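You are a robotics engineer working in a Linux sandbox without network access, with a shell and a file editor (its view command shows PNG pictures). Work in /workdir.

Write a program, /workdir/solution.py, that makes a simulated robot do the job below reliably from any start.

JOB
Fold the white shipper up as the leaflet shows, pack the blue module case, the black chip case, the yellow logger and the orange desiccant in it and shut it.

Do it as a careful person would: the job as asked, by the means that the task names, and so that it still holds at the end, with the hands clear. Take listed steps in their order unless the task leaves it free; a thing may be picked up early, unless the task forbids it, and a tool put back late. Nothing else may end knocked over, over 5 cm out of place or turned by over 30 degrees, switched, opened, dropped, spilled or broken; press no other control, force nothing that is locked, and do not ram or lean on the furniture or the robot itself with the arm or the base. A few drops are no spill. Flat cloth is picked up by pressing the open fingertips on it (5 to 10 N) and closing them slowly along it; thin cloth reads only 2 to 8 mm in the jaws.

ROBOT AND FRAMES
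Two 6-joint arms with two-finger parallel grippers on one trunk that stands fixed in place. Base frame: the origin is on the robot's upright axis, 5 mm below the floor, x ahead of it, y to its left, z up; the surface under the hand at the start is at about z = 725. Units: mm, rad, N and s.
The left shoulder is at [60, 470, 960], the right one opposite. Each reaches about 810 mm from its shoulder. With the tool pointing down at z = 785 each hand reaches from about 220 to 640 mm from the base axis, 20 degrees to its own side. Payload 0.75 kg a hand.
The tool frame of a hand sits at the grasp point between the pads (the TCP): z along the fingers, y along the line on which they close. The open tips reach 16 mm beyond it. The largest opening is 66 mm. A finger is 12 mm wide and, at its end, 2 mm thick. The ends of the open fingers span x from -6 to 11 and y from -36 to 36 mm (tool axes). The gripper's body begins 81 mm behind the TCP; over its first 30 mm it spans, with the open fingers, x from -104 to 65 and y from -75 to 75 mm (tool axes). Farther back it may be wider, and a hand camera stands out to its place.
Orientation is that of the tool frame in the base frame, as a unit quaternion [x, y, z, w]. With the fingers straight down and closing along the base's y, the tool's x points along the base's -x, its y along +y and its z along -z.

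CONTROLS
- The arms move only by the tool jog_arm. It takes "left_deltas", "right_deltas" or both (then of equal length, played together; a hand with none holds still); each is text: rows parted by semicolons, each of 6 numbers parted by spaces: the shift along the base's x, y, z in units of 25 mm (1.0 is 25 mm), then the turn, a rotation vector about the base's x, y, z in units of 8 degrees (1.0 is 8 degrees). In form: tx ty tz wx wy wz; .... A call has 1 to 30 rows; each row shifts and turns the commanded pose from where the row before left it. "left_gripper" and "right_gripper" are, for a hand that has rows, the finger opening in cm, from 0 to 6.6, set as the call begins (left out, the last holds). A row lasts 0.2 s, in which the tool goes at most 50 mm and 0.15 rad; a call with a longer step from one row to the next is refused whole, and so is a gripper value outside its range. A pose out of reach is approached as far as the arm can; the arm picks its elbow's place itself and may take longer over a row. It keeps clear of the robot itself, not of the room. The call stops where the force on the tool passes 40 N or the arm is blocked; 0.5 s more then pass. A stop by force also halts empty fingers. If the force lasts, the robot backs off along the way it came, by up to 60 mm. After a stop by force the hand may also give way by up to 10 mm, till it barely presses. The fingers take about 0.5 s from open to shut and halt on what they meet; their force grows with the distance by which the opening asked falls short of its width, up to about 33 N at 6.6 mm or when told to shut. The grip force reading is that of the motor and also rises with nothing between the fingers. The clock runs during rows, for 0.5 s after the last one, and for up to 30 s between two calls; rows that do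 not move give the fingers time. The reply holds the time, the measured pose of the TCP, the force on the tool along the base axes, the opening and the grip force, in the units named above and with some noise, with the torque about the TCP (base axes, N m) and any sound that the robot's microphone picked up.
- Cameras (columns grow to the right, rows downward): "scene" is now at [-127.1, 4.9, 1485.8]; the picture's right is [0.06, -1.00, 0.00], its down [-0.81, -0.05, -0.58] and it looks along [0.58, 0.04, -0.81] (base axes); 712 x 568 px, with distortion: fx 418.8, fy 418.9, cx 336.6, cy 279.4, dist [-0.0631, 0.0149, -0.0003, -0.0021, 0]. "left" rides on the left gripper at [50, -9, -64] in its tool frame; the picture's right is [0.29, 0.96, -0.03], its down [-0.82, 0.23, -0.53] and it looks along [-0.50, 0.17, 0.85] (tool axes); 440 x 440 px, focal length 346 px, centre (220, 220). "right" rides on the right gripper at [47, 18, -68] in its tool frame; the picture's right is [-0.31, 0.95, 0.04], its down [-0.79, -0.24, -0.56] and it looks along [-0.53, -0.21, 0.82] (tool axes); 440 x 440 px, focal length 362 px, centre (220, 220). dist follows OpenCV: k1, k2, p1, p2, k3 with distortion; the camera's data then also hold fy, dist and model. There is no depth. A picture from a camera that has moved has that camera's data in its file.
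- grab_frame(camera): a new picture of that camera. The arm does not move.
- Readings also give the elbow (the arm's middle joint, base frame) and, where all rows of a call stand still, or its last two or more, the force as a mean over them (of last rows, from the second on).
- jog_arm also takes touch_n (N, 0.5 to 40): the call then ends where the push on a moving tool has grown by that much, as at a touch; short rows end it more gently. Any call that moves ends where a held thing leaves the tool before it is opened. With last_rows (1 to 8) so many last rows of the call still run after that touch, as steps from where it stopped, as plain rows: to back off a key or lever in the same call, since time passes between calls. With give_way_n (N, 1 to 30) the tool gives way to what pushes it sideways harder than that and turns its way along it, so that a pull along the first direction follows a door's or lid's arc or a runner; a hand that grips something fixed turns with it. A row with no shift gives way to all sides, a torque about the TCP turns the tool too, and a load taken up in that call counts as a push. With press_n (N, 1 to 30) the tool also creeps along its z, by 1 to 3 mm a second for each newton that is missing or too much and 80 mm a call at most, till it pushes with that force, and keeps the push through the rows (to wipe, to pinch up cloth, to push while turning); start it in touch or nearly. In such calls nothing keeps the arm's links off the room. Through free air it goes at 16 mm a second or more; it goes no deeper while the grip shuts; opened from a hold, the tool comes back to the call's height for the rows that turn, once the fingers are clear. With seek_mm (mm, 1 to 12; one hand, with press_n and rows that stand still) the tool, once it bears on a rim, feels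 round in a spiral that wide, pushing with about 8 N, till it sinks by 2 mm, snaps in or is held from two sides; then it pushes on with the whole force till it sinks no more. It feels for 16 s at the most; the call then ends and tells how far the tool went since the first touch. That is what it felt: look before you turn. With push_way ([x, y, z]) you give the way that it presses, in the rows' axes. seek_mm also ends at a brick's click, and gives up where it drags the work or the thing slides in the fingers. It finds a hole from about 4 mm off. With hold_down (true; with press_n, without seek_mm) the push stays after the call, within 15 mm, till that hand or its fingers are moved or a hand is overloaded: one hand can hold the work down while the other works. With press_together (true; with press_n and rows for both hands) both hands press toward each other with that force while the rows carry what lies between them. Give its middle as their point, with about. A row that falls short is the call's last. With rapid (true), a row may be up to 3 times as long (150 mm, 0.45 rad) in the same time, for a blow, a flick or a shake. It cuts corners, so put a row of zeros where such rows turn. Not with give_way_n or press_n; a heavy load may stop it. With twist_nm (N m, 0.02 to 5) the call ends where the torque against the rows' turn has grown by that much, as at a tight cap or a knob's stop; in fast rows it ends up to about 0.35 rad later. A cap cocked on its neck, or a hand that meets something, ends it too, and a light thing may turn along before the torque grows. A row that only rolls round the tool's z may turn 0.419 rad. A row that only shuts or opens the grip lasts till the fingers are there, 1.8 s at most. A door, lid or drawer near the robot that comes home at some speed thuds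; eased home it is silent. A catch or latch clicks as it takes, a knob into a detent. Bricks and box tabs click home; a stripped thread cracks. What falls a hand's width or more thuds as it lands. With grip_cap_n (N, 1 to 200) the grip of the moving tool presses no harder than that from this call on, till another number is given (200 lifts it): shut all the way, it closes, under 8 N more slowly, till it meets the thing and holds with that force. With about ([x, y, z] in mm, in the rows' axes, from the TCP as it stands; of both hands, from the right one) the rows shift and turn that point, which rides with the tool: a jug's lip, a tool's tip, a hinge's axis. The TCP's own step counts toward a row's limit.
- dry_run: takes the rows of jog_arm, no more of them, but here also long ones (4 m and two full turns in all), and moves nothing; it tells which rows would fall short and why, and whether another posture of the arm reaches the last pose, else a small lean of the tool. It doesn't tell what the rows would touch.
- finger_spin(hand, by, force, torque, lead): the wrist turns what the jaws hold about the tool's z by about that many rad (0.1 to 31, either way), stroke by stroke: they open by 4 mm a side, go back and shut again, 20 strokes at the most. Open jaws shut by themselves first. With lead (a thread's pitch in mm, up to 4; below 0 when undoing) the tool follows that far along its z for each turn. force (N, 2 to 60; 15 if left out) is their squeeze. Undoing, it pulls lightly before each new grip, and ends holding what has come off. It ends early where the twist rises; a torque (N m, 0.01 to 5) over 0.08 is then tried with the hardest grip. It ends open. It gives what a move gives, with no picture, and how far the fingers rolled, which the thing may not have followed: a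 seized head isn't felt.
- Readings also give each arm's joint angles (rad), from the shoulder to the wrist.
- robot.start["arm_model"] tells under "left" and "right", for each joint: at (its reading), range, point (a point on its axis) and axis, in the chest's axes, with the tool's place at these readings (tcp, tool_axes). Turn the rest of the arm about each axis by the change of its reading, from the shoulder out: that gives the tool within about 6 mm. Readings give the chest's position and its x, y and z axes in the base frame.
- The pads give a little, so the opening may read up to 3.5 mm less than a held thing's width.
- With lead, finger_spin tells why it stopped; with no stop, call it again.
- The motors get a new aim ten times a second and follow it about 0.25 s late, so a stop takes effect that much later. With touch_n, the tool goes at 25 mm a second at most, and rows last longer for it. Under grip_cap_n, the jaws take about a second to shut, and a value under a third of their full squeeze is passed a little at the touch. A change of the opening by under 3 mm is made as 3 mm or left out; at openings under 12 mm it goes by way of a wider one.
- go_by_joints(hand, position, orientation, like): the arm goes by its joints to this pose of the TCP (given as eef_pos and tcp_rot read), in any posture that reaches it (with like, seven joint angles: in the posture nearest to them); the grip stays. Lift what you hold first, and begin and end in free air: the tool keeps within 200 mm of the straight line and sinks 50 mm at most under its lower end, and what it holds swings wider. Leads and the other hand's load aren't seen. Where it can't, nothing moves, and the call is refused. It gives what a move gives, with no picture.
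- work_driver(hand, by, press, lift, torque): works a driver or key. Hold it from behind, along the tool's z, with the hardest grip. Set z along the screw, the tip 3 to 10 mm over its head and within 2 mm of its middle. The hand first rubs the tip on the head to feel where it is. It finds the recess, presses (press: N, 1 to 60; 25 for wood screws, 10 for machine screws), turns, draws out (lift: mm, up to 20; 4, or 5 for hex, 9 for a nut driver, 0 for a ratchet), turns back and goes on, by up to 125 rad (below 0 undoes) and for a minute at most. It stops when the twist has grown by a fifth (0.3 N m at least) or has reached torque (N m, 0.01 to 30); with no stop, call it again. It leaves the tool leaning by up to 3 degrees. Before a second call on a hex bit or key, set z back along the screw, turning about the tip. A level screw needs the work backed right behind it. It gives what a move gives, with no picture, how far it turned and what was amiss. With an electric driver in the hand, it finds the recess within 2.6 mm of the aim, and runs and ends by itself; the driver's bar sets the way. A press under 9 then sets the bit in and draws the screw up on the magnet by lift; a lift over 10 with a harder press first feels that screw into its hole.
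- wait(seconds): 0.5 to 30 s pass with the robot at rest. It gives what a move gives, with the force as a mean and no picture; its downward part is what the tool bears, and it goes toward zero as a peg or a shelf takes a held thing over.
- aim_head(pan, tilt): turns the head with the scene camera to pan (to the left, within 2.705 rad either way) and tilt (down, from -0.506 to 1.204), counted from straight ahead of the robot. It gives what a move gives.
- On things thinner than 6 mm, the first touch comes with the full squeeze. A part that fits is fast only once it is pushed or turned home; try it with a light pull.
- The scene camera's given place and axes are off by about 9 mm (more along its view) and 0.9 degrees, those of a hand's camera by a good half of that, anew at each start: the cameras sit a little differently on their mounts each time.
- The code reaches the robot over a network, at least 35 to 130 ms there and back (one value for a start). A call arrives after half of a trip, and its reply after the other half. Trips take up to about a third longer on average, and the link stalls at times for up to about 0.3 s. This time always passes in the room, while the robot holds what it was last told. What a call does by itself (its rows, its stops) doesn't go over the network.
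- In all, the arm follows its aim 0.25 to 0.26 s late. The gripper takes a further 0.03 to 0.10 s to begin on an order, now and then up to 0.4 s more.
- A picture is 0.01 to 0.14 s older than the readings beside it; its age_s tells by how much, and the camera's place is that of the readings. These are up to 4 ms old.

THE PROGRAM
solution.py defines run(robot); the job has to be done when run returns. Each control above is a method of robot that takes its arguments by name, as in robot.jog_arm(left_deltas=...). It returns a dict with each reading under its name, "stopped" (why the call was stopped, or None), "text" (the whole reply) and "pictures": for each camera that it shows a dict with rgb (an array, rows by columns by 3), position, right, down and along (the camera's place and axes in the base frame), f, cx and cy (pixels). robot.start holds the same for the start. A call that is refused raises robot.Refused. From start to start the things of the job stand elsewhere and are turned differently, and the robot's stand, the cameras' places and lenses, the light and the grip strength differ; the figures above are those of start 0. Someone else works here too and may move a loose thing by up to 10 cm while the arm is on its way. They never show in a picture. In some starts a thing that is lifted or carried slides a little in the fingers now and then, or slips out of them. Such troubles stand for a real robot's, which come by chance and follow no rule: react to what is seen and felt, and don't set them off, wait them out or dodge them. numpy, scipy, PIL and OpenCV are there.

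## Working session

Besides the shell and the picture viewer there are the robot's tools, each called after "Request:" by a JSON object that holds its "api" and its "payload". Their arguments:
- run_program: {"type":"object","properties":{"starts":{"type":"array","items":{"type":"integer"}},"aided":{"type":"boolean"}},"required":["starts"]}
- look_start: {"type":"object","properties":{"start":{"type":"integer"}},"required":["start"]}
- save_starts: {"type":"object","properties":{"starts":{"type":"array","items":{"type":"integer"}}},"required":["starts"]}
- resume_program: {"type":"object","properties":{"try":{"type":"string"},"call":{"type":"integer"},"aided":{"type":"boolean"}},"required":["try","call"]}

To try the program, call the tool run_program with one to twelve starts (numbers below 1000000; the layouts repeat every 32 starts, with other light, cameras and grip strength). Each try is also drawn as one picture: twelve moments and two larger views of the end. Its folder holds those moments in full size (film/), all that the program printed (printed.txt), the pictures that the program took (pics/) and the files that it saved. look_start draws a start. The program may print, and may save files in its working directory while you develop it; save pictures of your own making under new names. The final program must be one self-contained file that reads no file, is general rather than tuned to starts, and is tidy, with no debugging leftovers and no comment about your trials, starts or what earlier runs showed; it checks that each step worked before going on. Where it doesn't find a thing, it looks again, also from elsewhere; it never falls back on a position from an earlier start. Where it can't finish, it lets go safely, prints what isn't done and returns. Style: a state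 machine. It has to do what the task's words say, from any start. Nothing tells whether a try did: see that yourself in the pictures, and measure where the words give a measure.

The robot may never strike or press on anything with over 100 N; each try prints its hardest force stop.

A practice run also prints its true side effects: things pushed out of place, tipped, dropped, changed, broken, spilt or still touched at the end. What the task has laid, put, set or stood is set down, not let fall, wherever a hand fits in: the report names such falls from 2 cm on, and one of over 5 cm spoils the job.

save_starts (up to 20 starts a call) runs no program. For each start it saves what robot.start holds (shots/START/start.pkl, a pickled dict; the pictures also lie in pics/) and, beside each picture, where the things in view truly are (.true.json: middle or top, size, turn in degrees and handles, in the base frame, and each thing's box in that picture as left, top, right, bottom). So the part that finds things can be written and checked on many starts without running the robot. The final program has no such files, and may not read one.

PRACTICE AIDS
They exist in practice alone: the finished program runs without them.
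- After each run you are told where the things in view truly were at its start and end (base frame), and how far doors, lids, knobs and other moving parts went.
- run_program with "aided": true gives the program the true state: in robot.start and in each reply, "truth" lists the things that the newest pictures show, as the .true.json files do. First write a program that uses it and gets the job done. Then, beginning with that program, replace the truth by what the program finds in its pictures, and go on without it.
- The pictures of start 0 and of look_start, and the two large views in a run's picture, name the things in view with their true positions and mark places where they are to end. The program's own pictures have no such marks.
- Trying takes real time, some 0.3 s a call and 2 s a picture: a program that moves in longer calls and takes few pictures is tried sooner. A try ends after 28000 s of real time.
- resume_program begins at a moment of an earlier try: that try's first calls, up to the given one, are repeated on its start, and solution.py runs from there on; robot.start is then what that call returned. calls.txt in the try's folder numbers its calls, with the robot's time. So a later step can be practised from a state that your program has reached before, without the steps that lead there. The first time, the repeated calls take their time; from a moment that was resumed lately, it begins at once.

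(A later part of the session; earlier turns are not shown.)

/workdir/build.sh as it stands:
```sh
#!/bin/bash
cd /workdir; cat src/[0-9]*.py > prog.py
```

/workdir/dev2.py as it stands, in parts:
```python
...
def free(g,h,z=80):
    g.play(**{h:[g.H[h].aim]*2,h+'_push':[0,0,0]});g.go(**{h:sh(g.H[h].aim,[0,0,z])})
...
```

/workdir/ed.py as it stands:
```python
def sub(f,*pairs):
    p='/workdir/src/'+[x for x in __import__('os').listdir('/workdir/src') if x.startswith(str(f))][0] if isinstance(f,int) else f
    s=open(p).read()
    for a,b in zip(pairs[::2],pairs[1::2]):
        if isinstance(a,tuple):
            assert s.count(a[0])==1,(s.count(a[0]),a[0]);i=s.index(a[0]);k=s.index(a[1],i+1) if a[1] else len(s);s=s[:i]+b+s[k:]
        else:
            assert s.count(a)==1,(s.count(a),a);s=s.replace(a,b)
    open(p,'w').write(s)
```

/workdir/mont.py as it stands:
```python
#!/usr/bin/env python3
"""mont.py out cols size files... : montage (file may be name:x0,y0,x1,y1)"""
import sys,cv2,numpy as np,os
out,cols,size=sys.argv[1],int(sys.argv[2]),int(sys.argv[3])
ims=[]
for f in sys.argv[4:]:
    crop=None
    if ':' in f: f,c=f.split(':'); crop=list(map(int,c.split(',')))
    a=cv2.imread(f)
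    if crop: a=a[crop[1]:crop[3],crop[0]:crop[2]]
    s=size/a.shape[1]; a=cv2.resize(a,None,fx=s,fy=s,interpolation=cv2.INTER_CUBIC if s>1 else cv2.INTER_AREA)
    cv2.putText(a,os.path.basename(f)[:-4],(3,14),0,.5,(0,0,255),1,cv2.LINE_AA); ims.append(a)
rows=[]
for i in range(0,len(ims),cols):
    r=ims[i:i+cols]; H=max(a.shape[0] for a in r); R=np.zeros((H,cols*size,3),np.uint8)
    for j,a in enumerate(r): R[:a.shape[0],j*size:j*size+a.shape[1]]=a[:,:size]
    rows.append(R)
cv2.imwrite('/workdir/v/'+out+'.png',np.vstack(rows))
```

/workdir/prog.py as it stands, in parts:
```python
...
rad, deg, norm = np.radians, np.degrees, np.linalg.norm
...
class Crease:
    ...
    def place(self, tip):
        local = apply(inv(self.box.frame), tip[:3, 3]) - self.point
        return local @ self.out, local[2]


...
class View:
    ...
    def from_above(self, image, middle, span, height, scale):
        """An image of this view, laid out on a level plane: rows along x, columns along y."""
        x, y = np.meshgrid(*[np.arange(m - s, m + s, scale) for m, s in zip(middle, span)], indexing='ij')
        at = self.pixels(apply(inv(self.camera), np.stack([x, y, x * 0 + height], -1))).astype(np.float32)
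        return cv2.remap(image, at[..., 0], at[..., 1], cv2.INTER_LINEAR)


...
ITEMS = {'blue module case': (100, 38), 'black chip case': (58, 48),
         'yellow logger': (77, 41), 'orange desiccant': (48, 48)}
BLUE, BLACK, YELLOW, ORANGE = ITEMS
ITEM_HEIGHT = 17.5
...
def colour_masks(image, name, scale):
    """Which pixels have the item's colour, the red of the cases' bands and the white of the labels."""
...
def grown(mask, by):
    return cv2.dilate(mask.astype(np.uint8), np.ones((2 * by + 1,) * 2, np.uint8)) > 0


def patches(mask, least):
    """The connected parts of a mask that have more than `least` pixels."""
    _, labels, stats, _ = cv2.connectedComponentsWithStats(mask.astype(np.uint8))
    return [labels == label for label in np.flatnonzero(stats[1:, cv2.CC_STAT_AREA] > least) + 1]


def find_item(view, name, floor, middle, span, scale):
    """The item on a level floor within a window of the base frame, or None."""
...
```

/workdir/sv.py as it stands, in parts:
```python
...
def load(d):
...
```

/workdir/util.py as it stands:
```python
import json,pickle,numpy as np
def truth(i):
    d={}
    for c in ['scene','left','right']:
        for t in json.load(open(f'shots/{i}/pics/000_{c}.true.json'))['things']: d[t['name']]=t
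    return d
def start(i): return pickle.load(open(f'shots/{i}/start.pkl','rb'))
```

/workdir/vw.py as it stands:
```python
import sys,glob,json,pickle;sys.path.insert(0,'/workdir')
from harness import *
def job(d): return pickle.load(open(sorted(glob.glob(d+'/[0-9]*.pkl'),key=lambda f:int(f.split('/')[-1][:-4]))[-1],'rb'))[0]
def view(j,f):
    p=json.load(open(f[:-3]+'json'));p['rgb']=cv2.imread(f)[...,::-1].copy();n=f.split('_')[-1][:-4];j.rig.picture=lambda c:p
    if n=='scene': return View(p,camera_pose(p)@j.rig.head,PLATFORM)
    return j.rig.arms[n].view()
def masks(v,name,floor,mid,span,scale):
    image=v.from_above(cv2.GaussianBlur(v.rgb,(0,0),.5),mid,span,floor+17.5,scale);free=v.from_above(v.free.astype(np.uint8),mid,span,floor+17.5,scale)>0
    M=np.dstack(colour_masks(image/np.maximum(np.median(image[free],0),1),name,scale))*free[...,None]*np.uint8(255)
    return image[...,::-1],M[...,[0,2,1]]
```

Request:
{"api": "run_program", "payload": {"starts": [100,105,108,109,112,116,117,118], "aided": true}}

```text
start 100: the program ran to its end; ended at 1395 s after 579 calls; force stops 0; side effects: none; picture: runs/127_start100/film.png
truly, at the start (base frame, mm): white shipper middle [457.0, -125.0, 727.0], turned 35.0 degrees; blue module case middle [607.0, -408.0, 733.0], turned 83.0 degrees; white shipper inside top [456.0, -124.0, 728.0], turned 35.0 degrees; black chip case middle [488.0, 293.0, 734.0], turned -96.0 degrees; yellow logger middle [392.0, 414.0, 734.0], turned -62.0 degrees; orange desiccant middle [303.0, -411.0, 735.0], turned 161.0 degrees; white shipper left front ear middle [419.0, -290.0, 727.0], turned to -0.0 degrees (shut 90.0, open 0.0); white shipper left side middle [354.0, -198.0, 727.0], turned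 to 0.0 degrees (shut 90.0, open 0.0); white shipper lid middle [331.0, 52.0, 727.0], turned to 0.0 degrees (shut 90.0, open 0.0); white shipper lid flap middle [273.0, 135.0, 727.0], turned to 0.0 degrees (shut 90.0, open 0.0); white shipper right lid wing middle [424.0, 122.0, 727.0], turned to 0.0 degrees (shut 90.0, open 0.0); white shipper front wall middle [521.0, -216.0, 727.0], turned to -0.0 degrees (shut 90.0, open 0.0); white shipper wall top middle [537.0, -239.0, 727.0], turned to -0.0 degrees (shut 90.0, open 0.0); white shipper back wall middle [393.0, -34.0, 727.0], turned to -0.0 degrees (shut 90.0, open 0.0); white shipper left back ear middle [290.0, -107.0, 727.0], turned to 0.0 degrees (shut 90.0, open 0.0); white shipper inner wall middle [553.0, -261.0, 727.0], turned to -0.0 degrees (shut 90.0, open 0.0)
truly, at the end (base frame, mm): white shipper middle [395.0, -10.0, 727.0], turned -2.0 degrees; blue module case middle [425.0, -46.0, 736.0], turned -1.0 degrees; yellow logger middle [357.0, 18.0, 737.0], turned -1.0 degrees
truly, parts that move: white shipper left front ear turns from 90 (shut) to 0 (open) degrees: -0 at the start, -68.1 to 136.4 on the way, 89.6 at the end; white shipper left side turns from 90 (shut) to 0 (open) degrees: 0 at the start, 0 to 157.5 on the way, 89.7 at the end; white shipper lid turns from 90 (shut) to 0 (open) degrees: 0 at the start, -13.5 to 94.2 on the way, 94 at the end; white shipper lid flap turns from 90 (shut) to 0 (open) degrees: 0 at the start, -16.5 to 121.3 on the way, 85.7 at the end; white shipper right lid wing turns from 90 (shut) to 0 (open) degrees: 0 at the start, 0 to 154.2 on the way, 91.7 at the end; white shipper front wall turns from 90 (shut) to 0 (open) degrees: -0 at the start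, -0.4 to 93.2 on the way, 89.4 at the end; white shipper wall top turns from 90 (shut) to 0 (open) degrees: -0 at the start, -0.6 to 91.9 on the way, 91.6 at the end; white shipper back wall turns from 90 (shut) to 0 (open) degrees: -0 at the start, -0.2 to 90.5 on the way, 87.5 at the end

start 105: the program ran to its end; ended at 1361 s after 563 calls; force stops 0; side effects: none; picture: runs/127_start105/film.png
truly, at the start (base frame, mm): white shipper middle [411.0, -48.0, 721.0], turned 2.0 degrees; blue module case middle [406.0, 456.0, 728.0], turned 25.0 degrees; white shipper inside top [411.0, -47.0, 722.0], turned 2.0 degrees; black chip case middle [479.0, -404.0, 728.0], turned 137.0 degrees; yellow logger middle [465.0, 384.0, 728.0], turned 12.0 degrees; orange desiccant middle [338.0, -381.0, 728.0], turned 18.0 degrees; white shipper lid middle [403.0, 169.0, 721.0], turned to 0.0 degrees (shut 90.0, open 0.0); white shipper left lid wing middle [287.0, 168.0, 721.0], turned to 0.0 degrees (shut 90.0, open 0.0); white shipper lid flap middle [400.0, 270.0, 721.0], turned to 0.0 degrees (shut 90.0, open 0.0); white shipper back wall middle [407.0, 63.0, 721.0], turned to -0.0 degrees (shut 90.0, open 0.0); white shipper right lid wing middle [519.0, 176.0, 721.0], turned to 0.0 degrees (shut 90.0, open 0.0); white shipper wall top middle [416.0, -187.0, 721.0], turned to -0.0 degrees (shut 90.0, open 0.0); white shipper inner wall middle [417.0, -215.0, 721.0], turned to -0.0 degrees (shut 90.0, open 0.0); white shipper front wall middle [415.0, -159.0, 721.0], turned to -0.0 degrees (shut 90.0, open 0.0); white shipper left back ear middle [281.0, 58.0, 721.0], turned to 0.0 degrees (shut 90.0, open 0.0); white shipper left front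 ear middle [289.0, -165.0, 721.0], turned to -0.0 degrees (shut 90.0, open 0.0)
truly, at the end (base frame, mm): yellow logger middle [358.0, -36.0, 731.0], turned -3.0 degrees
truly, parts that move: white shipper lid turns from 90 (shut) to 0 (open) degrees: 0 at the start, -9.1 to 93.3 on the way, 93.3 at the end; white shipper left lid wing turns from 90 (shut) to 0 (open) degrees: 0 at the start, 0 to 149.3 on the way, 88.9 at the end; white shipper lid flap turns from 90 (shut) to 0 (open) degrees: 0 at the start, -18.2 to 121.8 on the way, 86.4 at the end; white shipper back wall turns from 90 (shut) to 0 (open) degrees: -0 at the start, -0.3 to 90.5 on the way, 87.4 at the end; white shipper right lid wing turns from 90 (shut) to 0 (open) degrees: 0 at the start, 0 to 150.4 on the way, 90 at the end; white shipper wall top turns from 90 (shut) to 0 (open) degrees: -0 at the start, -0 to 90.8 on the way, 90.5 at the end; white shipper inner wall turns from 90 (shut) to 0 (open) degrees: -0 at the start, -0 to 117.1 on the way, 88.7 at the end; white shipper front wall turns from 90 (shut) to 0 (open) degrees: -0 at the start, -0.1 to 93.3 on the way, 89.4 at the end

start 108: the program ran to its end; ended at 1343 s after 595 calls; force stops 0; side effects: none; picture: runs/127_start108/film.png
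truly, at the start (base frame, mm): white shipper middle [386.0, -87.0, 723.0], turned 19.0 degrees; blue module case middle [404.0, -423.0, 730.0], turned -102.0 degrees; white shipper inside top [385.0, -85.0, 724.0], turned 19.0 degrees; black chip case middle [314.0, -321.0, 730.0], turned 47.0 degrees; yellow logger middle [530.0, 392.0, 730.0], turned -131.0 degrees; orange desiccant middle [366.0, 418.0, 731.0], turned -43.0 degrees; white shipper lid middle [314.0, 118.0, 723.0], turned to 0.0 degrees (shut 90.0, open 0.0); white shipper back wall middle [349.0, 18.0, 723.0], turned to -0.0 degrees (shut 90.0, open 0.0); white shipper right lid wing middle [422.0, 159.0, 723.0], turned to 0.0 degrees (shut 90.0, open 0.0); white shipper right back ear middle [468.0, 59.0, 723.0], turned to 0.0 degrees (shut 90.0, open 0.0); white shipper left lid wing middle [204.0, 83.0, 723.0], turned to 0.0 degrees (shut 90.0, open 0.0); white shipper lid flap middle [280.0, 214.0, 723.0], turned to 0.0 degrees (shut 90.0, open 0.0); white shipper left back ear middle [231.0, -24.0, 723.0], turned to 0.0 degrees (shut 90.0, open 0.0); white shipper left front ear middle [304.0, -235.0, 723.0], turned to -0.0 degrees (shut 90.0, open 0.0); white shipper front wall middle [423.0, -192.0, 723.0], turned to -0.0 degrees (shut 90.0, open 0.0); white shipper wall top middle [432.0, -218.0, 723.0], turned to -0.0 degrees (shut 90.0, open 0.0)
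truly, at the end (base frame, mm): yellow logger middle [429.0, 36.0, 733.0], turned -179.0 degrees
truly, parts that move: white shipper lid turns from 90 (shut) to 0 (open) degrees: 0 at the start, -7.9 to 94.4 on the way, 94.4 at the end; white shipper back wall turns from 90 (shut) to 0 (open) degrees: -0 at the start, -0.3 to 90.5 on the way, 87.6 at the end; white shipper right lid wing turns from 90 (shut) to 0 (open) degrees: 0 at the start, 0 to 164.8 on the way, 98.3 at the end; white shipper right back ear turns from 90 (shut) to 0 (open) degrees: 0 at the start, -37.7 to 151.6 on the way, 89.4 at the end; white shipper left lid wing turns from 90 (shut) to 0 (open) degrees: 0 at the start, 0 to 150.5 on the way, 89.2 at the end; white shipper lid flap turns from 90 (shut) to 0 (open) degrees: 0 at the start, -17.7 to 121.1 on the way, 85.3 at the end; white shipper left back ear turns from 90 (shut) to 0 (open) degrees: 0 at the start, -27.9 to 147.1 on the way, 89.4 at the end; white shipper left front ear turns from 90 (shut) to 0 (open) degrees: -0 at the start, -27.9 to 136.1 on the way, 89.6 at the end

start 109: the program ran to its end; ended at 1482 s after 610 calls; force stops 0; side effects: none; picture: runs/127_start109/film.png
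truly, at the start (base frame, mm): white shipper middle [426.0, -8.0, 718.0], turned 14.0 degrees; blue module case middle [607.0, 329.0, 726.0], turned 115.0 degrees; white shipper inside top [426.0, -6.0, 720.0], turned 14.0 degrees; black chip case middle [533.0, -327.0, 725.0], turned 43.0 degrees; yellow logger middle [341.0, 376.0, 726.0], turned 55.0 degrees; orange desiccant middle [339.0, -272.0, 727.0], turned -123.0 degrees; white shipper back wall middle [400.0, 100.0, 718.0], turned to -0.0 degrees (shut 90.0, open 0.0); white shipper left back ear middle [277.0, 69.0, 718.0], turned to 0.0 degrees (shut 90.0, open 0.0); white shipper left front ear middle [331.0, -147.0, 718.0], turned to -0.0 degrees (shut 90.0, open 0.0); white shipper left lid wing middle [261.0, 178.0, 718.0], turned to 0.0 degrees (shut 90.0, open 0.0); white shipper lid middle [374.0, 203.0, 718.0], turned to 0.0 degrees (shut 90.0, open 0.0); white shipper left side middle [304.0, -38.0, 718.0], turned to 0.0 degrees (shut 90.0, open 0.0); white shipper front wall middle [453.0, -116.0, 718.0], turned to -0.0 degrees (shut 90.0, open 0.0); white shipper wall top middle [460.0, -143.0, 718.0], turned to -0.0 degrees (shut 90.0, open 0.0); white shipper inner wall middle [467.0, -169.0, 718.0], turned to -0.0 degrees (shut 90.0, open 0.0); white shipper lid flap middle [349.0, 302.0, 718.0], turned to 0.0 degrees (shut 90.0, open 0.0)
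truly, at the end (base frame, mm): yellow logger middle [361.0, -30.0, 729.0], turned -179.0 degrees
truly, parts that move: white shipper back wall turns from 90 (shut) to 0 (open) degrees: -0 at the start, -0.2 to 90.5 on the way, 87.7 at the end; white shipper left back ear turns from 90 (shut) to 0 (open) degrees: 0 at the start, -69.4 to 143 on the way, 89.7 at the end; white shipper left front ear turns from 90 (shut) to 0 (open) degrees: -0 at the start, -69.4 to 141.4 on the way, 89.6 at the end; white shipper left lid wing turns from 90 (shut) to 0 (open) degrees: 0 at the start, 0 to 150.4 on the way, 89.2 at the end; white shipper lid turns from 90 (shut) to 0 (open) degrees: 0 at the start, -9.6 to 94.6 on the way, 94.6 at the end; white shipper left side turns from 90 (shut) to 0 (open) degrees: 0 at the start, 0 to 157.9 on the way, 89.6 at the end; white shipper front wall turns from 90 (shut) to 0 (open) degrees: -0 at the start, -0.4 to 91.4 on the way, 90.5 at the end; white shipper wall top turns from 90 (shut) to 0 (open) degrees: -0 at the start, -0.4 to 91.9 on the way, 91.7 at the end

start 112: the program ran to its end; ended at 1332 s after 538 calls; force stops 0; side effects: none; picture: runs/127_start112/film.png
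truly, at the start (base frame, mm): white shipper middle [418.0, -44.0, 715.0], turned 1.0 degrees; blue module case middle [599.0, -349.0, 722.0], turned 96.0 degrees; white shipper inside top [418.0, -42.0, 717.0], turned 1.0 degrees; black chip case middle [382.0, -385.0, 722.0], turned -168.0 degrees; yellow logger middle [469.0, 516.0, 723.0], turned 123.0 degrees; orange desiccant middle [279.0, 424.0, 723.0], turned 115.0 degrees; white shipper left lid wing middle [299.0, 175.0, 715.0], turned to 0.0 degrees (shut 90.0, open 0.0); white shipper left front ear middle [293.0, -158.0, 715.0], turned to -0.0 degrees (shut 90.0, open 0.0); white shipper left back ear middle [291.0, 65.0, 715.0], turned to 0.0 degrees (shut 90.0, open 0.0); white shipper lid middle [415.0, 174.0, 715.0], turned to 0.0 degrees (shut 90.0, open 0.0); white shipper left side middle [292.0, -45.0, 715.0], turned to 0.0 degrees (shut 90.0, open 0.0); white shipper front wall middle [419.0, -155.0, 715.0], turned to -0.0 degrees (shut 90.0, open 0.0); white shipper back wall middle [417.0, 68.0, 715.0], turned to -0.0 degrees (shut 90.0, open 0.0); white shipper wall top middle [420.0, -183.0, 715.0], turned to -0.0 degrees (shut 90.0, open 0.0); white shipper inner wall middle [420.0, -210.0, 715.0], turned to -0.0 degrees (shut 90.0, open 0.0); white shipper lid flap middle [414.0, 275.0, 715.0], turned to 0.0 degrees (shut 90.0, open 0.0)
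truly, at the end (base frame, mm): yellow logger middle [426.0, 27.0, 726.0], turned 179.0 degrees
truly, parts that move: white shipper left lid wing turns from 90 (shut) to 0 (open) degrees: 0 at the start, 0 to 149.1 on the way, 89 at the end; white shipper left front ear turns from 90 (shut) to 0 (open) degrees: -0 at the start, -27.9 to 131.2 on the way, 89.6 at the end; white shipper left back ear turns from 90 (shut) to 0 (open) degrees: 0 at the start, -27.9 to 147.6 on the way, 89.4 at the end; white shipper lid turns from 90 (shut) to 0 (open) degrees: 0 at the start, -14.2 to 92.2 on the way, 92.2 at the end; white shipper left side turns from 90 (shut) to 0 (open) degrees: 0 at the start, 0 to 146.8 on the way, 89.5 at the end; white shipper front wall turns from 90 (shut) to 0 (open) degrees: -0 at the start, -0.2 to 92.5 on the way, 89.4 at the end; white shipper back wall turns from 90 (shut) to 0 (open) degrees: -0 at the start, -0.3 to 90.5 on the way, 87.4 at the end; white shipper wall top turns from 90 (shut) to 0 (open) degrees: -0 at the start, -0.5 to 90.8 on the way, 89 at the end

start 116: the program ran to its end; ended at 1526 s after 609 calls; force stops 0; side effects: none; picture: runs/127_start116/film.png
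truly, at the start (base frame, mm): white shipper middle [424.0, -19.0, 712.0], turned 8.0 degrees; blue module case middle [649.0, 293.0, 719.0], turned -102.0 degrees; white shipper inside top [424.0, -17.0, 713.0], turned 8.0 degrees; black chip case middle [427.0, -299.0, 720.0], turned -152.0 degrees; yellow logger middle [415.0, -417.0, 719.0], turned 128.0 degrees; orange desiccant middle [564.0, 474.0, 720.0], turned -30.0 degrees; white shipper front wall middle [440.0, -129.0, 712.0], turned to -0.0 degrees (shut 90.0, open 0.0); white shipper wall top middle [444.0, -157.0, 712.0], turned to -0.0 degrees (shut 90.0, open 0.0); white shipper inner wall middle [447.0, -184.0, 712.0], turned to -0.0 degrees (shut 90.0, open 0.0); white shipper left front ear middle [315.0, -148.0, 712.0], turned to -0.0 degrees (shut 90.0, open 0.0); white shipper lid middle [394.0, 196.0, 712.0], turned to 0.0 degrees (shut 90.0, open 0.0); white shipper left lid wing middle [279.0, 183.0, 712.0], turned to 0.0 degrees (shut 90.0, open 0.0); white shipper left side middle [299.0, -37.0, 712.0], turned to 0.0 degrees (shut 90.0, open 0.0); white shipper back wall middle [409.0, 91.0, 712.0], turned to -0.0 degrees (shut 90.0, open 0.0); white shipper lid flap middle [380.0, 297.0, 712.0], turned to 0.0 degrees (shut 90.0, open 0.0); white shipper left back ear middle [284.0, 73.0, 712.0], turned to 0.0 degrees (shut 90.0, open 0.0)
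truly, at the end (base frame, mm): orange desiccant middle [330.0, 29.0, 723.0], turned 1.0 degrees
truly, parts that move: white shipper front wall turns from 90 (shut) to 0 (open) degrees: -0 at the start, -0 to 92.9 on the way, 89.4 at the end; white shipper wall top turns from 90 (shut) to 0 (open) degrees: -0 at the start, -1.4 to 91.2 on the way, 91 at the end; white shipper inner wall turns from 90 (shut) to 0 (open) degrees: -0 at the start, -0 to 110.6 on the way, 88.2 at the end; white shipper left front ear turns from 90 (shut) to 0 (open) degrees: -0 at the start, -28.9 to 133.1 on the way, 89.6 at the end; white shipper lid turns from 90 (shut) to 0 (open) degrees: 0 at the start, -10.3 to 93.6 on the way, 92.9 at the end; white shipper left lid wing turns from 90 (shut) to 0 (open) degrees: 0 at the start, -0.1 to 151.8 on the way, 90.5 at the end; white shipper left side turns from 90 (shut) to 0 (open) degrees: 0 at the start, 0 to 147 on the way, 89.8 at the end; white shipper back wall turns from 90 (shut) to 0 (open) degrees: -0 at the start, -0.4 to 90.5 on the way, 87.6 at the end

start 117: the program ran to its end; ended at 1440 s after 619 calls; force stops 0; side effects: none; picture: runs/127_start117/film.png
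truly, at the start (base frame, mm): white shipper middle [342.0, -85.0, 712.0], turned -14.0 degrees; blue module case middle [327.0, -444.0, 719.0], turned 81.0 degrees; white shipper inside top [342.0, -83.0, 714.0], turned -14.0 degrees; black chip case middle [613.0, 337.0, 719.0], turned 59.0 degrees; yellow logger middle [388.0, 456.0, 719.0], turned -38.0 degrees; orange desiccant middle [426.0, -358.0, 721.0], turned 166.0 degrees; white shipper lid middle [395.0, 126.0, 712.0], turned to 0.0 degrees (shut 90.0, open 0.0); white shipper back wall middle [369.0, 23.0, 712.0], turned to -0.0 degrees (shut 90.0, open 0.0); white shipper right lid wing middle [508.0, 100.0, 712.0], turned to 0.0 degrees (shut 90.0, open 0.0); white shipper lid flap middle [420.0, 224.0, 712.0], turned to 0.0 degrees (shut 90.0, open 0.0); white shipper left lid wing middle [284.0, 158.0, 712.0], turned to 0.0 degrees (shut 90.0, open 0.0); white shipper right back ear middle [491.0, -8.0, 712.0], turned to 0.0 degrees (shut 90.0, open 0.0); white shipper front wall middle [314.0, -193.0, 712.0], turned to -0.0 degrees (shut 90.0, open 0.0); white shipper left back ear middle [247.0, 54.0, 712.0], turned to 0.0 degrees (shut 90.0, open 0.0); white shipper wall top middle [307.0, -220.0, 712.0], turned to -0.0 degrees (shut 90.0, open 0.0); white shipper inner wall middle [301.0, -246.0, 712.0], turned to -0.0 degrees (shut 90.0, open 0.0)
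truly, at the end (base frame, mm): white shipper middle [390.0, -1.0, 712.0], turned 0.0 degrees; blue module case middle [412.0, -34.0, 722.0], turned -179.0 degrees; white shipper inside top [390.0, 1.0, 714.0], turned 0.0 degrees; black chip case middle [509.0, 428.0, 719.0], turned 29.0 degrees; yellow logger middle [388.0, 456.0, 719.0], turned -38.0 degrees; orange desiccant middle [329.0, -29.0, 724.0], turned 137.0 degrees; white shipper lid flap middle [389.0, 278.0, 824.0], turned to 61.3 degrees (shut 90.0, open 0.0); white shipper right lid wing middle [486.0, 199.0, 787.0], turned to 90.1 degrees (shut 90.0, open 0.0); white shipper lid middle [389.0, 204.0, 769.0], turned to -0.5 degrees (shut 90.0, open 0.0); white shipper left lid wing middle [293.0, 198.0, 787.0], turned to 91.4 degrees (shut 90.0, open 0.0); white shipper back wall middle [390.0, 108.0, 723.0], turned to 25.8 degrees (shut 90.0, open 0.0); white shipper right back ear middle [464.0, 79.0, 737.0], turned to 97.2 degrees (shut 90.0, open 0.0); white shipper left back ear middle [315.0, 83.0, 737.0], turned to 88.8 degrees (shut 90.0, open 0.0); white shipper right side middle [492.0, 0.0, 737.0], turned to 89.4 degrees (shut 90.0, open 0.0); white shipper left side middle [288.0, -1.0, 737.0], turned to 89.4 degrees (shut 90.0, open 0.0)
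truly, parts that move: white shipper lid turns from 90 (shut) to 0 (open) degrees: 0 at the start, -9.8 to 14.4 on the way, -0.5 at the end; white shipper back wall turns from 90 (shut) to 0 (open) degrees: -0 at the start, -0.3 to 90.5 on the way, 25.8 at the end; white shipper right lid wing turns from 90 (shut) to 0 (open) degrees: 0 at the start, 0 to 151.3 on the way, 90.1 at the end; white shipper lid flap turns from 90 (shut) to 0 (open) degrees: 0 at the start, -16.6 to 122.2 on the way, 61.3 at the end; white shipper left lid wing turns from 90 (shut) to 0 (open) degrees: 0 at the start, -1.3 to 153.1 on the way, 91.4 at the end; white shipper right back ear turns from 90 (shut) to 0 (open) degrees: 0 at the start, -6.8 to 163.6 on the way, 97.2 at the end; white shipper front wall turns from 90 (shut) to 0 (open) degrees: -0 at the start, -0.1 to 91.2 on the way, 89.4 at the end; white shipper left back ear turns from 90 (shut) to 0 (open) degrees: 0 at the start, -59.1 to 150 on the way, 88.8 at the end

start 118: the program ran to its end; ended at 1519 s after 616 calls; force stops 0; side effects: none; picture: runs/127_start118/film.png
truly, at the start (base frame, mm): white shipper middle [434.0, 6.0, 714.0], turned 1.0 degrees; blue module case middle [434.0, -274.0, 721.0], turned -175.0 degrees; white shipper inside top [434.0, 8.0, 715.0], turned 1.0 degrees; black chip case middle [537.0, 377.0, 721.0], turned 21.0 degrees; yellow logger middle [424.0, -370.0, 721.0], turned 70.0 degrees; orange desiccant middle [252.0, 133.0, 722.0], turned -121.0 degrees; white shipper inner wall middle [436.0, -161.0, 714.0], turned to -0.0 degrees (shut 90.0, open 0.0); white shipper wall top middle [436.0, -133.0, 714.0], turned to -0.0 degrees (shut 90.0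, open 0.0); white shipper front wall middle [435.0, -105.0, 714.0], turned to -0.0 degrees (shut 90.0, open 0.0); white shipper left back ear middle [307.0, 115.0, 714.0], turned to 0.0 degrees (shut 90.0, open 0.0); white shipper left front ear middle [309.0, -108.0, 714.0], turned to -0.0 degrees (shut 90.0, open 0.0); white shipper back wall middle [433.0, 117.0, 714.0], turned to -0.0 degrees (shut 90.0, open 0.0); white shipper left side middle [308.0, 4.0, 714.0], turned to 0.0 degrees (shut 90.0, open 0.0); white shipper left lid wing middle [315.0, 225.0, 714.0], turned to 0.0 degrees (shut 90.0, open 0.0); white shipper lid middle [431.0, 223.0, 714.0], turned to 0.0 degrees (shut 90.0, open 0.0); white shipper right front ear middle [561.0, -105.0, 714.0], turned to -0.0 degrees (shut 90.0, open 0.0)
truly, at the end (base frame, mm): 
truly, parts that move: white shipper inner wall turns from 90 (shut) to 0 (open) degrees: -0 at the start, -0 to 110.7 on the way, 88.2 at the end; white shipper wall top turns from 90 (shut) to 0 (open) degrees: -0 at the start, -1.3 to 91 on the way, 91 at the end; white shipper front wall turns from 90 (shut) to 0 (open) degrees: -0 at the start, -0 to 93 on the way, 89.4 at the end; white shipper left back ear turns from 90 (shut) to 0 (open) degrees: 0 at the start, -43.9 to 146.9 on the way, 89.4 at the end; white shipper left front ear turns from 90 (shut) to 0 (open) degrees: -0 at the start, -44 to 136.1 on the way, 89.6 at the end; white shipper back wall turns from 90 (shut) to 0 (open) degrees: -0 at the start, -0.1 to 90.5 on the way, 87.5 at the end; white shipper left side turns from 90 (shut) to 0 (open) degrees: 0 at the start, 0 to 150.4 on the way, 89.6 at the end; white shipper left lid wing turns from 90 (shut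) to 0 (open) degrees: 0 at the start, 0 to 148.7 on the way, 88.5 at the end
```

```bash
cd /workdir && ./oo.py 127 | cut -c1-420
```

```text
== 127_start100 |74squar |90sides |106side |122side |177side |177ears |225fron |241fron !254slid |260fron L275:wt=10/30,iw=30/12 |275lock !292slid !295slid !306ckck |317squa |328back |344back |374wing |402wing |433flap L453:f=81/61 |453flap |453squa |464pack !486slid 
   SETBACK 489 the orange desiccant is not in the jaws [pack, 1872, transfer, 1476] |506squa |508pack |551shut |579None
== 127_start105 |62squar |78sides |94sides |118side |134side |157side |157ears |205fron |221fron |236lock !253slid !266ckck |277squa |288back |304back |334wing |362wing |392flap |412flap |412squa |441pack !476slid 
   SETBACK 479 the black chip case is not in the jaws [pack, 1872, transfer, 1476] |496squa |507pack |535shut |563None
== 127_start108 
   SETBACK 66 the black chip case is not in the jaws [clear, 1596, transfer, 1476] item 84 black None item 86 black None item 88 black None item 90 black None item 92 black None item 94 black None item 96 black None item 98 black None item 100 black None item 102 black None |104squa |134side |150side |188side |188ears |236fron |252fron |267lock !284slid !295ckck item 306 black None item 308 black None item 310 black 
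== 127_start109 |100squa |116side |132side |189side |189ears |237fron |253fron |269fron |284lock !299slid !308ckck |319squa |330back |346back |362back |410wing |438wing |466flap |486flap |486squa |497pack 
   SETBACK 543 the yellow logger is not in the jaws [pack, 1872, transfer, 1476] |560squa |562pack |582shut |610None
== 127_start112 |62squar |78sides |94sides |118side |134side |158side |158ears |206fron |222fron |238fron |253lock !270slid !288ckck |299squa |310back |326back |356wing |384wing |415flap L435:f=85/61 |435flap |435squa |455pack |510shut |538None
== 127_start116 |75squar |91sides |107side |123side |146side |164squa |175side |199side |199ears |247fron |265squa |276fron |292fron |307lock !324slid !336ckck |347squa |358back |374back |390back |438wing |466wing |495flap L515:f=78/62 |515flap |515squa |526pack |581shut |609None
== 127_start117 item 62 black None 
   SETBACK 62 the black chip case is no longer there [clear, 1596, transfer, 1464] item 82 black None 
   SETBACK 82 the black chip case is no longer there [clear, 1596, transfer, 1464] |113squa |129side |145side |161side |184side |200side |216side |238side |238ears |286fron |304squa |315fron |331fron L346:wt=7/32,iw=31/12 |346lock !363slid !379ckck |390squa |410back |426back |474wing |502wing |531flap L551:f=86/61 |551flap |551squa L562:f=92/61 |562pack item 593 black None 
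   SETBACK 593 the black chip case is no longer there [pack, 1872, transfer, 1464] |610squa |612pack item 616 black None 
   SETBACK 616 the black chip case is no longer there [pack, 1872, transfer, 1464]
== 127_start118 |103squa |119side |135side |153squa |164side |197side |197ears |245fron |261fron |277fron L292:wt=11/28 |292lock !309slid !321ckck |332squa |343back |359back |375back |405wing |433wing |461flap |481flap |481squa |501pack !551slid 
   SETBACK 554 the yellow logger is not in the jaws [pack, 1872, transfer, 1476] |571squa |573pack |588shut |616None
```

```bash
cd /workdir; cp prog.py prog_127.py; sed -n '/^Item = /,$p' src/3_vision.py; cat im.py ei.py; grep "item\|SETB" runs/127_start117/out.txt | cut -c1-120;  grep "item\|SETB" runs/127_start108/out.txt | grep -v None | cut -c1-120
```

```text
Item = namedtuple('Item', 'name place yaw size')


def colour_masks(image, name, scale):
    """Which pixels have the item's colour, the red of the cases' bands and the white of the labels."""
    hue, saturation, value = np.moveaxis(cv2.cvtColor(image.astype(np.float32), cv2.COLOR_RGB2HSV), -1, 0)
    vivid = (saturation > 0.36) & (value > 0.55)
    ground = cv2.medianBlur((60 * value).clip(0, 255).astype(np.uint8), int(55 / scale) * 2 + 1) / 60
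    dark = value < (0.9 * cv2.GaussianBlur(value, (0, 0), 3)).clip(0.4 * ground, 0.7 * ground)
    tinted = (saturation > np.interp(scale, (1, 2), (0.36, 0.25))) & (value > 0.55)
    own = {BLUE: tinted & (hue > 195) & (hue < 265), BLACK: ~vivid & dark,
           YELLOW: vivid & (hue > 37) & (hue < 70), ORANGE: vivid & (hue > 11) & (hue < 35)}[name]
    return own, vivid & ((hue > 265) | (hue < 11)) & (name in (BLUE, BLACK)), ~vivid & (value > 1.25)


def grown(mask, by):
    return cv2.dilate(mask.astype(np.uint8), np.ones((2 * by + 1,) * 2, np.uint8)) > 0


def patches(mask, least):
    """The connected parts of a mask that have more than `least` pixels."""
    _, labels, stats, _ = cv2.connectedComponentsWithStats(mask.astype(np.uint8))
    return [labels == label for label in np.flatnonzero(stats[1:, cv2.CC_STAT_AREA] > least) + 1]


def find_item(view, name, floor, middle, span, scale):
    """The item on a level floor within a window of the base frame, or None."""
    top = floor + ITEM_HEIGHT
    image = view.from_above(cv2.GaussianBlur(view.rgb, (0, 0), 0.5), middle, span, top, scale)
    free = view.from_above(view.free.astype(np.uint8), middle, span, top, scale) > 0
    if free.mean() < 0.05:
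        return None
    own, red, white = colour_masks(np.where(free[..., None], image / (np.median(image[free], 0) + 1), 1), name, scale)
    card = sum(patches(white, 3500 / scale ** 2), np.zeros_like(white))
    mask = (own | red) & free & ~grown(card & (name == BLACK), round(2.4 / scale))
    eye, best, least = view.camera[:3, 3], None, 0.4
    for patch in patches(grown(mask | white & ~card & grown(mask, 4), 1), 800 / scale ** 2):
        blob = mask & patch
        if own[blob].mean() < 0.25 or name == BLACK and red[blob].sum() * scale ** 2 < 60:
            continue
        above = cv2.convexHull((np.argwhere(blob) * scale + middle - span).astype(np.float32))
        below = (eye[:2] + (above - eye[:2]) * (eye[2] - floor) / (eye[2] - top)).astype(np.float32)
        area, footprint = cv2.intersectConvexConvex(above, below)
        if area > 300:
            place, size, yaw = cv2.minAreaRect(footprint)
            size, yaw = np.sort(size)[::-1] + scale, yaw + 90 * (size[0] < size[1])
            misfit = np.abs(np.log(size / ITEMS[name])).max()
            if misfit < least:
                best, least = Item(name, np.r_[place, floor], yaw, size), misfit
    return best


def shows_at(view, name, frame, slot):
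    """Whether an item's colour shows in its slot, against the card round it."""
    image = view.from_above(cv2.GaussianBlur(view.rgb, (0, 0), 0.5), frame[:2, 3], (120, 120),
                            frame[2, 3] + ITEM_HEIGHT, 2)
    own = colour_masks(image / (0.65 * np.median(image, (0, 1)) + 1), name, 2)[0]
    places = (2 * np.indices(own.shape).transpose(1, 2, 0) - 120) @ frame[:2, :2]
    return own[(np.abs(places - slot) < np.add(ITEMS[name], 8) / 2).all(2)].mean() > 0.06


def is_bare(view, spot, half):
    """Whether a square of the table shows whole and has nothing on it."""
    image, free = (view.from_above(layer, spot[:2], (half, half), spot[2], 4)
                   for layer in (view.rgb, view.free.astype(np.uint8)))
    level = np.log(cv2.GaussianBlur(image.astype(np.float32), (0, 0), 1) + 5)
    return free.all() and np.abs(level - np.median(level, (0, 1))).max() < 0.22

#!/usr/bin/env python3
import sys,pickle,numpy as np,cv2
import prog
sys.modules['solution']=prog
from prog import *
out=[]
for f in sys.argv[1:]:
    v,name,floor,middle,span,scale,t=pickle.load(open(f,'rb'))
    top = floor + ITEM_HEIGHT
    image = v.from_above(cv2.GaussianBlur(v.rgb, (0, 0), 0.5), middle, span, top, scale)
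    free = v.from_above(v.free.astype(np.uint8), middle, span, top, scale) > 0
    print(np.median(image[free],0))
    own, red, white = colour_masks(np.where(free[..., None], image / (np.median(image[free], 0) + 1), 1), name, scale)
    m=np.dstack([own,white,red]).astype(np.uint8)*255
    m[~free]//=3
    out.append(np.vstack([image[...,::-1].astype(np.uint8),m]))
    print(f,find_item(v,name,floor,middle,span,scale),t and (t['centre'],t['size']))
cv2.imwrite('v/a.png',np.hstack(out))
#!/usr/bin/env python3
"""items: offline check on saved starts (scene), close-ups, and looks"""
import os;os.environ['OMP_NUM_THREADS']=os.environ['OPENBLAS_NUM_THREADS']='1'
from vw import *
import util
from multiprocessing import Pool
def shot(i):
    s=util.start(i);t=util.truth(i);p=s['pictures']['scene'];r=Rig(type('R',(),dict(start=s)));r.picture=lambda c:p;v=r.scene();z=t['white shipper']['centre'][2];o=[]
    for n in ITEMS:
        c=np.array(t[n]['centre']);it=find_item(v,n,z,(480,0),(290,700),2);vis=v.free[v.cells(v.pixels(apply(inv(v.camera),c+corners([-25,25],[-25,25],[0]))))].all()
        if (vis and it is None) or (it and norm(it.place[:2]-c[:2])>45): o.append(f'{i}:{n[:3]}'+('?' if it is None else '!'))
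    return ' '.join(o)
def close(f):
    v,n,z,m,s,k,t=pickle.load(open(f,'rb'));it=find_item(v,n,z,m,s,k)
    if not t: return ''
    if it is None: return f'{f[5:-4]}:{n[:3]}?'
    e=[norm(it.place[:2]-t['centre'][:2]),abs((it.yaw-t['yaw']+90)%180-90)*(n!=ORANGE),*(it.size-t['size'][:2])]
    return f'{f[5:-4]}:{n[:3]}{np.round(e)}' if e[0]>11 or e[1]>4 or max(np.abs(e[2:]))>8 else ''
def look(f):
    v,b,*_=pickle.load(open(f,'rb'))
    if b.folds['back wall']<18 or b.folds['lid']>40 or b.loose or v.free.mean()<.5: return ''
    m=[n[:3] for n in ITEMS if find_item(v,n,b.floor,(480,0),(290,700),2) is None]
    return f'{f[5:8]}_{f[14:-4]}:{",".join(m)}' if m else ''
with Pool(2) as p:
    for fn,a in ((shot,sorted(map(int,os.listdir('shots')))),(close,sorted(glob.glob('runs/*/item*.pkl'))),(look,sorted(f for f in glob.glob('runs/*/look*.pkl') if f[5:8]>='075'))):
        r=list(filter(None,p.map(fn,a)));print(fn.__name__,len(a),len(r),*r[:8*(fn is not look)])
  item 62 black None
  SETBACK 62 the black chip case is no longer there [('clear', 1596), ('transfer', 1464)]
  item 82 black None
  SETBACK 82 the black chip case is no longer there [('clear', 1596), ('transfer', 1464)]
  item 566 blue  [ 329. -451.] err [ 2.4 -6.7] 0 [-22.7   1.1]
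  item 593 black None
  SETBACK 593 the black chip case is no longer there [('pack', 1872), ('transfer', 1464)]
  item 616 black None
  SETBACK 616 the black chip case is no longer there [('pack', 1872), ('transfer', 1464)]
  SETBACK 66 the black chip case is not in the jaws [('clear', 1596), ('transfer', 1476)]
```

```bash
cd /workdir && ls runs/127_start117/p*h.png runs/127_start108/p*h.png | tr '\n' ' '; ./mont.py a 4 330 runs/127_start117/p062h.png runs/127_start117/p082h.png runs/127_start117/p593h.png runs/127_start117/p616h.png; ls runs/127_start108/pics | sed -n 55,75p | grep png | tr '\n' ' '
```

```text
runs/127_start108/p063h.png runs/127_start108/p495h.png runs/127_start108/p510h.png runs/127_start108/p543h.png runs/127_start108/p556h.png runs/127_start117/p062h.png runs/127_start117/p082h.png runs/127_start117/p102h.png runs/127_start117/p566h.png runs/127_start117/p580h.png runs/127_start117/p593h.png runs/127_start117/p616h.png 072_right.png 076_scene.png 078_scene.png 080_right.png 085_scene.png 086_left.png 087_right.png 102_scene.png 103_scene.png 105_left.png 
```

View /workdir/v/a.png

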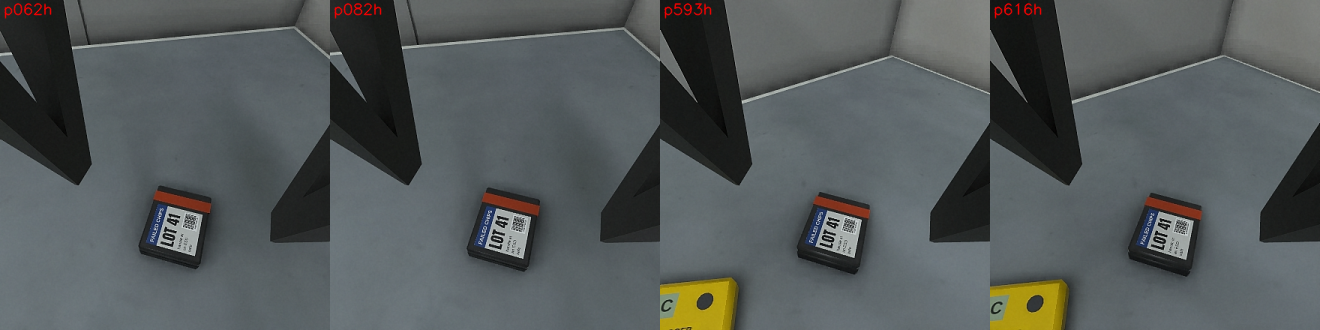

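```bash
cd /workdir; ./im.py runs/127_start117/item062.pkl runs/127_start117/item102.pkl runs/127_start117/item593.pkl runs/127_start117/item566.pkl 2>&1 | cut -c1-170; python3 -c "
import cv2;a=cv2.imread('v/a.png');cv2.imwrite('v/a.png',cv2.resize(a,None,fx=.55,fy=.55,interpolation=cv2.INTER_AREA))"
```

```text
[88. 95. 99.]
runs/127_start117/item062.pkl None ([613.0, 337.0, 719.0], [59.0, 49.0, 17.0])
[87. 95. 98.]
runs/127_start117/item102.pkl Item(name='black chip case', place=array([613.93664551, 338.91766357, 710.84196326]), yaw=58.87752151489258, size=array([58.13430176, 52.884
[ 96. 104. 107.]
runs/127_start117/item593.pkl None ([509.0, 428.0, 719.0], [59.0, 49.0, 17.0])
[80. 83. 79.]
runs/127_start117/item566.pkl Item(name='blue module case', place=array([ 329.3571167 , -450.662323  ,  710.84196326]), yaw=81.08504486083984, size=array([70.34253845, 36
```

View /workdir/v/a.png

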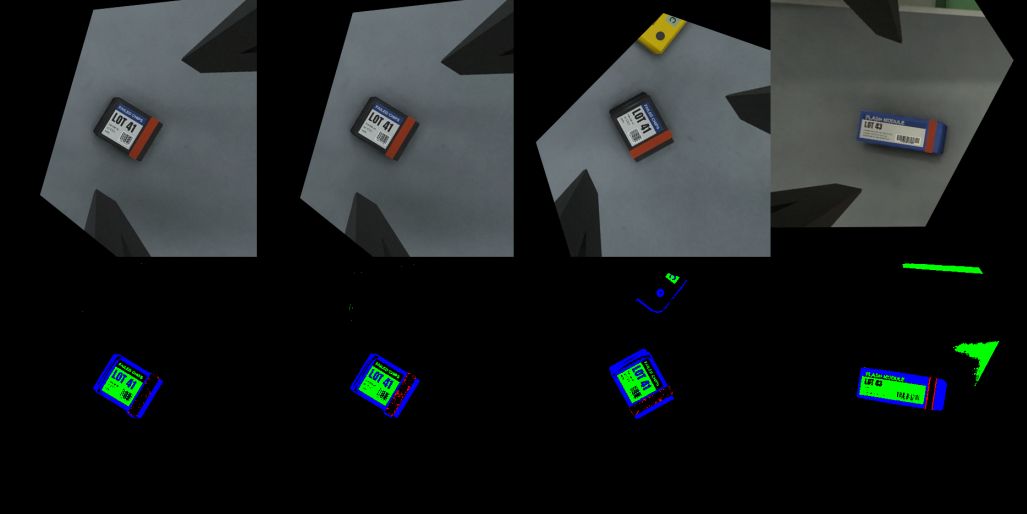

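```bash
cd /workdir && export OMP_NUM_THREADS=1 OPENBLAS_NUM_THREADS=1; cat > t1.py <<'E'
from vw import *
R={}
for f in sorted(glob.glob('runs/*/item*.pkl')):
    v,n,z,m,s,k,t=pickle.load(open(f,'rb'))
    if not t: continue
    it=find_item(v,n,z,m,s,k);c=it.place[:2] if it else np.array(t['centre'][:2])
    im=v.from_above(cv2.GaussianBlur(v.rgb,(0,0),.5),m,s,z+ITEM_HEIGHT,k);fr=v.from_above(v.free.astype(np.uint8),m,s,z+ITEM_HEIGHT,k)>0
    h,sa,va=np.moveaxis(cv2.cvtColor((im/(np.median(im[fr],0)+1)).astype(np.float32),cv2.COLOR_RGB2HSV),-1,0)
    P=np.indices(h.shape).transpose(1,2,0)*k+m-s-c;near=norm(P,axis=2)<t['size'][0]/2;h=(h+60)%360-60
    sel=near&(sa>.45)&(va>.55)&((h>150) if n==BLUE else (h<100))
    R.setdefault(n,{}).setdefault(f.split('start')[1].split('/')[0],[]).append([np.median(x[sel]) for x in (h,sa,va)])
for n,d in R.items():
    a=np.array([np.median(v,0) for v in d.values()]);print(n,len(a),np.sort(a[:,0]).round().astype(int),'sat',a[:,1].min().round(2),'val',a[:,2].min().round(2),a[:,2].max().round(2))
E
python3 t1.py; ./mont.py a 2 520 runs/127_start108/pics/102_scene.png runs/127_start108/p063h.png
```

```text
blue module case 31 [219 219 219 219 220 220 220 221 221 222 222 222 222 222 223 223 223 224 224 224 224 225 225 225 225 225 225 226 226 227 228] sat 0.48 val 0.97 1.56
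yellow logger 28 [39 41 41 41 41 41 42 42 42 43 43 43 44 44 44 45 45 45 45 45 45 45 45 46 46 47 47 48] sat 0.62 val 1.61 2.47
black chip case 34 [-2 -1  0  0  1  1  1  2  3  3  3  3  4  4  4  5  5  5  5  5  6  6  6  6  7  7  7  7  8  8  9 10 10 12] sat 0.46 val 1.33 2.01
orange desiccant 29 [15 15 18 18 18 18 19 19 19 20 20 21 21 21 21 22 22 22 22 23 23 23 23 23 23 23 23 25 26] sat 0.59 val 1.58 2.36
```

View /workdir/v/a.png

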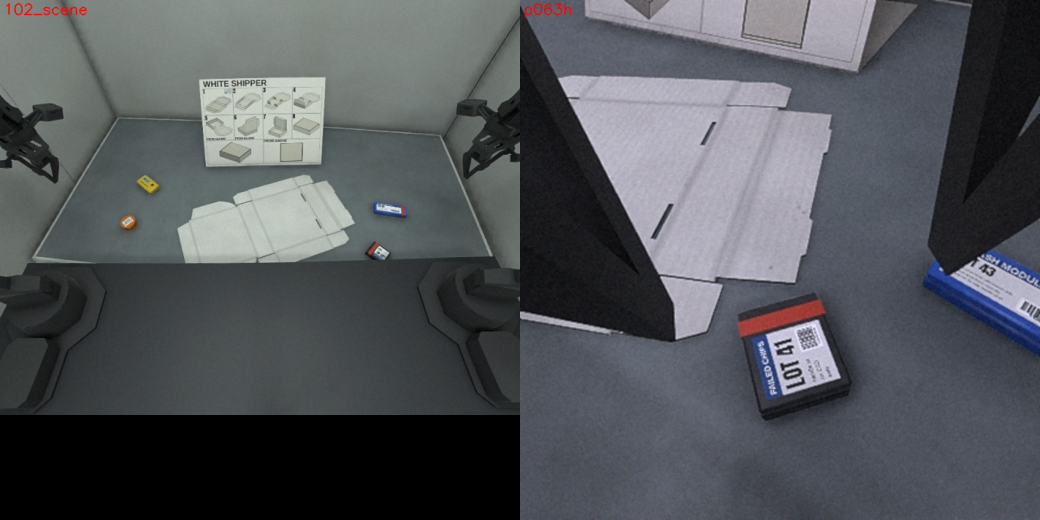

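```bash
cd /workdir && export OMP_NUM_THREADS=1 OPENBLAS_NUM_THREADS=1; python3 - <<'E'
from ed import sub
sub(3,'''    """Which pixels have the item's colour, the red of the cases' bands and the white of the labels."""''',
'''    """Which pixels have the item's colour, the red of the cases' bands (strictly and loosely) and a label's white."""''',
("           YELLOW: vivid & (hue > 37)","\n\ndef grown"),
'''           YELLOW: vivid & (hue > 33) & (hue < 70), ORANGE: vivid & (hue > 8) & (hue < 33)}[name]
    reds = [vivid & ((hue > 265) | (hue < most)) & (name in (BLUE, BLACK)) for most in (10, 22)]
    return own, reds, ~vivid & (value > 1.25)
''',
("def find_item(","        above = cv2.convexHull"),
'''def blobs(image, free, name, scale):
    """The parts of a picture from above that are coloured like the item."""
    own, reds, white = colour_masks(np.where(free[..., None], image / (np.median(image[free], 0) + 1), 1), name, scale)
    card = sum(patches(white, 3500 / scale ** 2), np.zeros_like(white))
    for red in reds:
        mask = (own | red) & free & ~grown(card & (name == BLACK), round(2.4 / scale))
        for patch in patches(grown(mask | white & ~card & grown(mask, 4), 1), 800 / scale ** 2):
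            blob = mask & patch
            if own[blob].mean() > 0.25 and (name != BLACK or 60 < reds[1][patch].sum() * scale ** 2 < 1000):
                yield blob


def find_item(view, name, floor, middle, span, scale):
    """The item on a level floor within a window of the base frame, or None."""
    top = floor + ITEM_HEIGHT
    image = view.from_above(cv2.GaussianBlur(view.rgb, (0, 0), 0.5), middle, span, top, scale)
    free = view.from_above(view.free.astype(np.uint8), middle, span, top, scale) > 0
    if free.mean() < 0.05:
        return None
    eye, best, least = view.camera[:3, 3], None, 0.4
    for blob in blobs(image, free, name, scale):
''')
E
./build.sh; time ./ei.py; cat > t1.py <<'E'
from vw import *
bad=[];n_=0
for f in sorted(glob.glob('runs/*/item*.pkl')):
    v,n,z,m,s,k,t=pickle.load(open(f,'rb'))
    if not t: continue
    for o in ITEMS:
        for kk in (k,2):
            it=o!=n and find_item(v,o,z,m,s,kk);n_+=1
            if it and norm(it.place[:2]-t['centre'][:2])<30: bad.append((f[5:-4],n[:3],o[:3],kk))
print(n_,len(bad),bad[:12])
E
python3 t1.py
```

```text
shot 32 1 8:ora?
close 243 5 087_start1/item391:blu[  6.   0. -10.   1.] 119_start91/item061:blu[11.  1. -1.  2.] 119_start91/item074:bla[12.  0.  2.  4.] 121_start91/item524:blu[12.  1. -1.  2.] 121_start91/item550:bla[11.  1. -2.  6.]
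look 3844 137
1944 50 [('067_start2/item061', 'blu', 'bla', 0.6), ('067_start2/item061', 'blu', 'bla', 2), ('075_start10/item450', 'blu', 'bla', 2), ('087_start1/item391', 'blu', 'bla', 0.6), ('087_start1/item391', 'blu', 'bla', 2), ('088_start3/item463', 'ora', 'bla', 2), ('091_start3/item534', 'ora', 'bla', 2), ('092_start28/item076', 'ora', 'bla', 2), ('106_start28/item077', 'ora', 'bla', 2), ('110_start28/item534', 'ora', 'bla', 0.6), ('110_start28/item534', 'ora', 'bla', 2), ('111_start10/item309', 'ora', 'bla', 2)]
real	0m50.089s
user	1m14.073s
sys	0m6.902s
```

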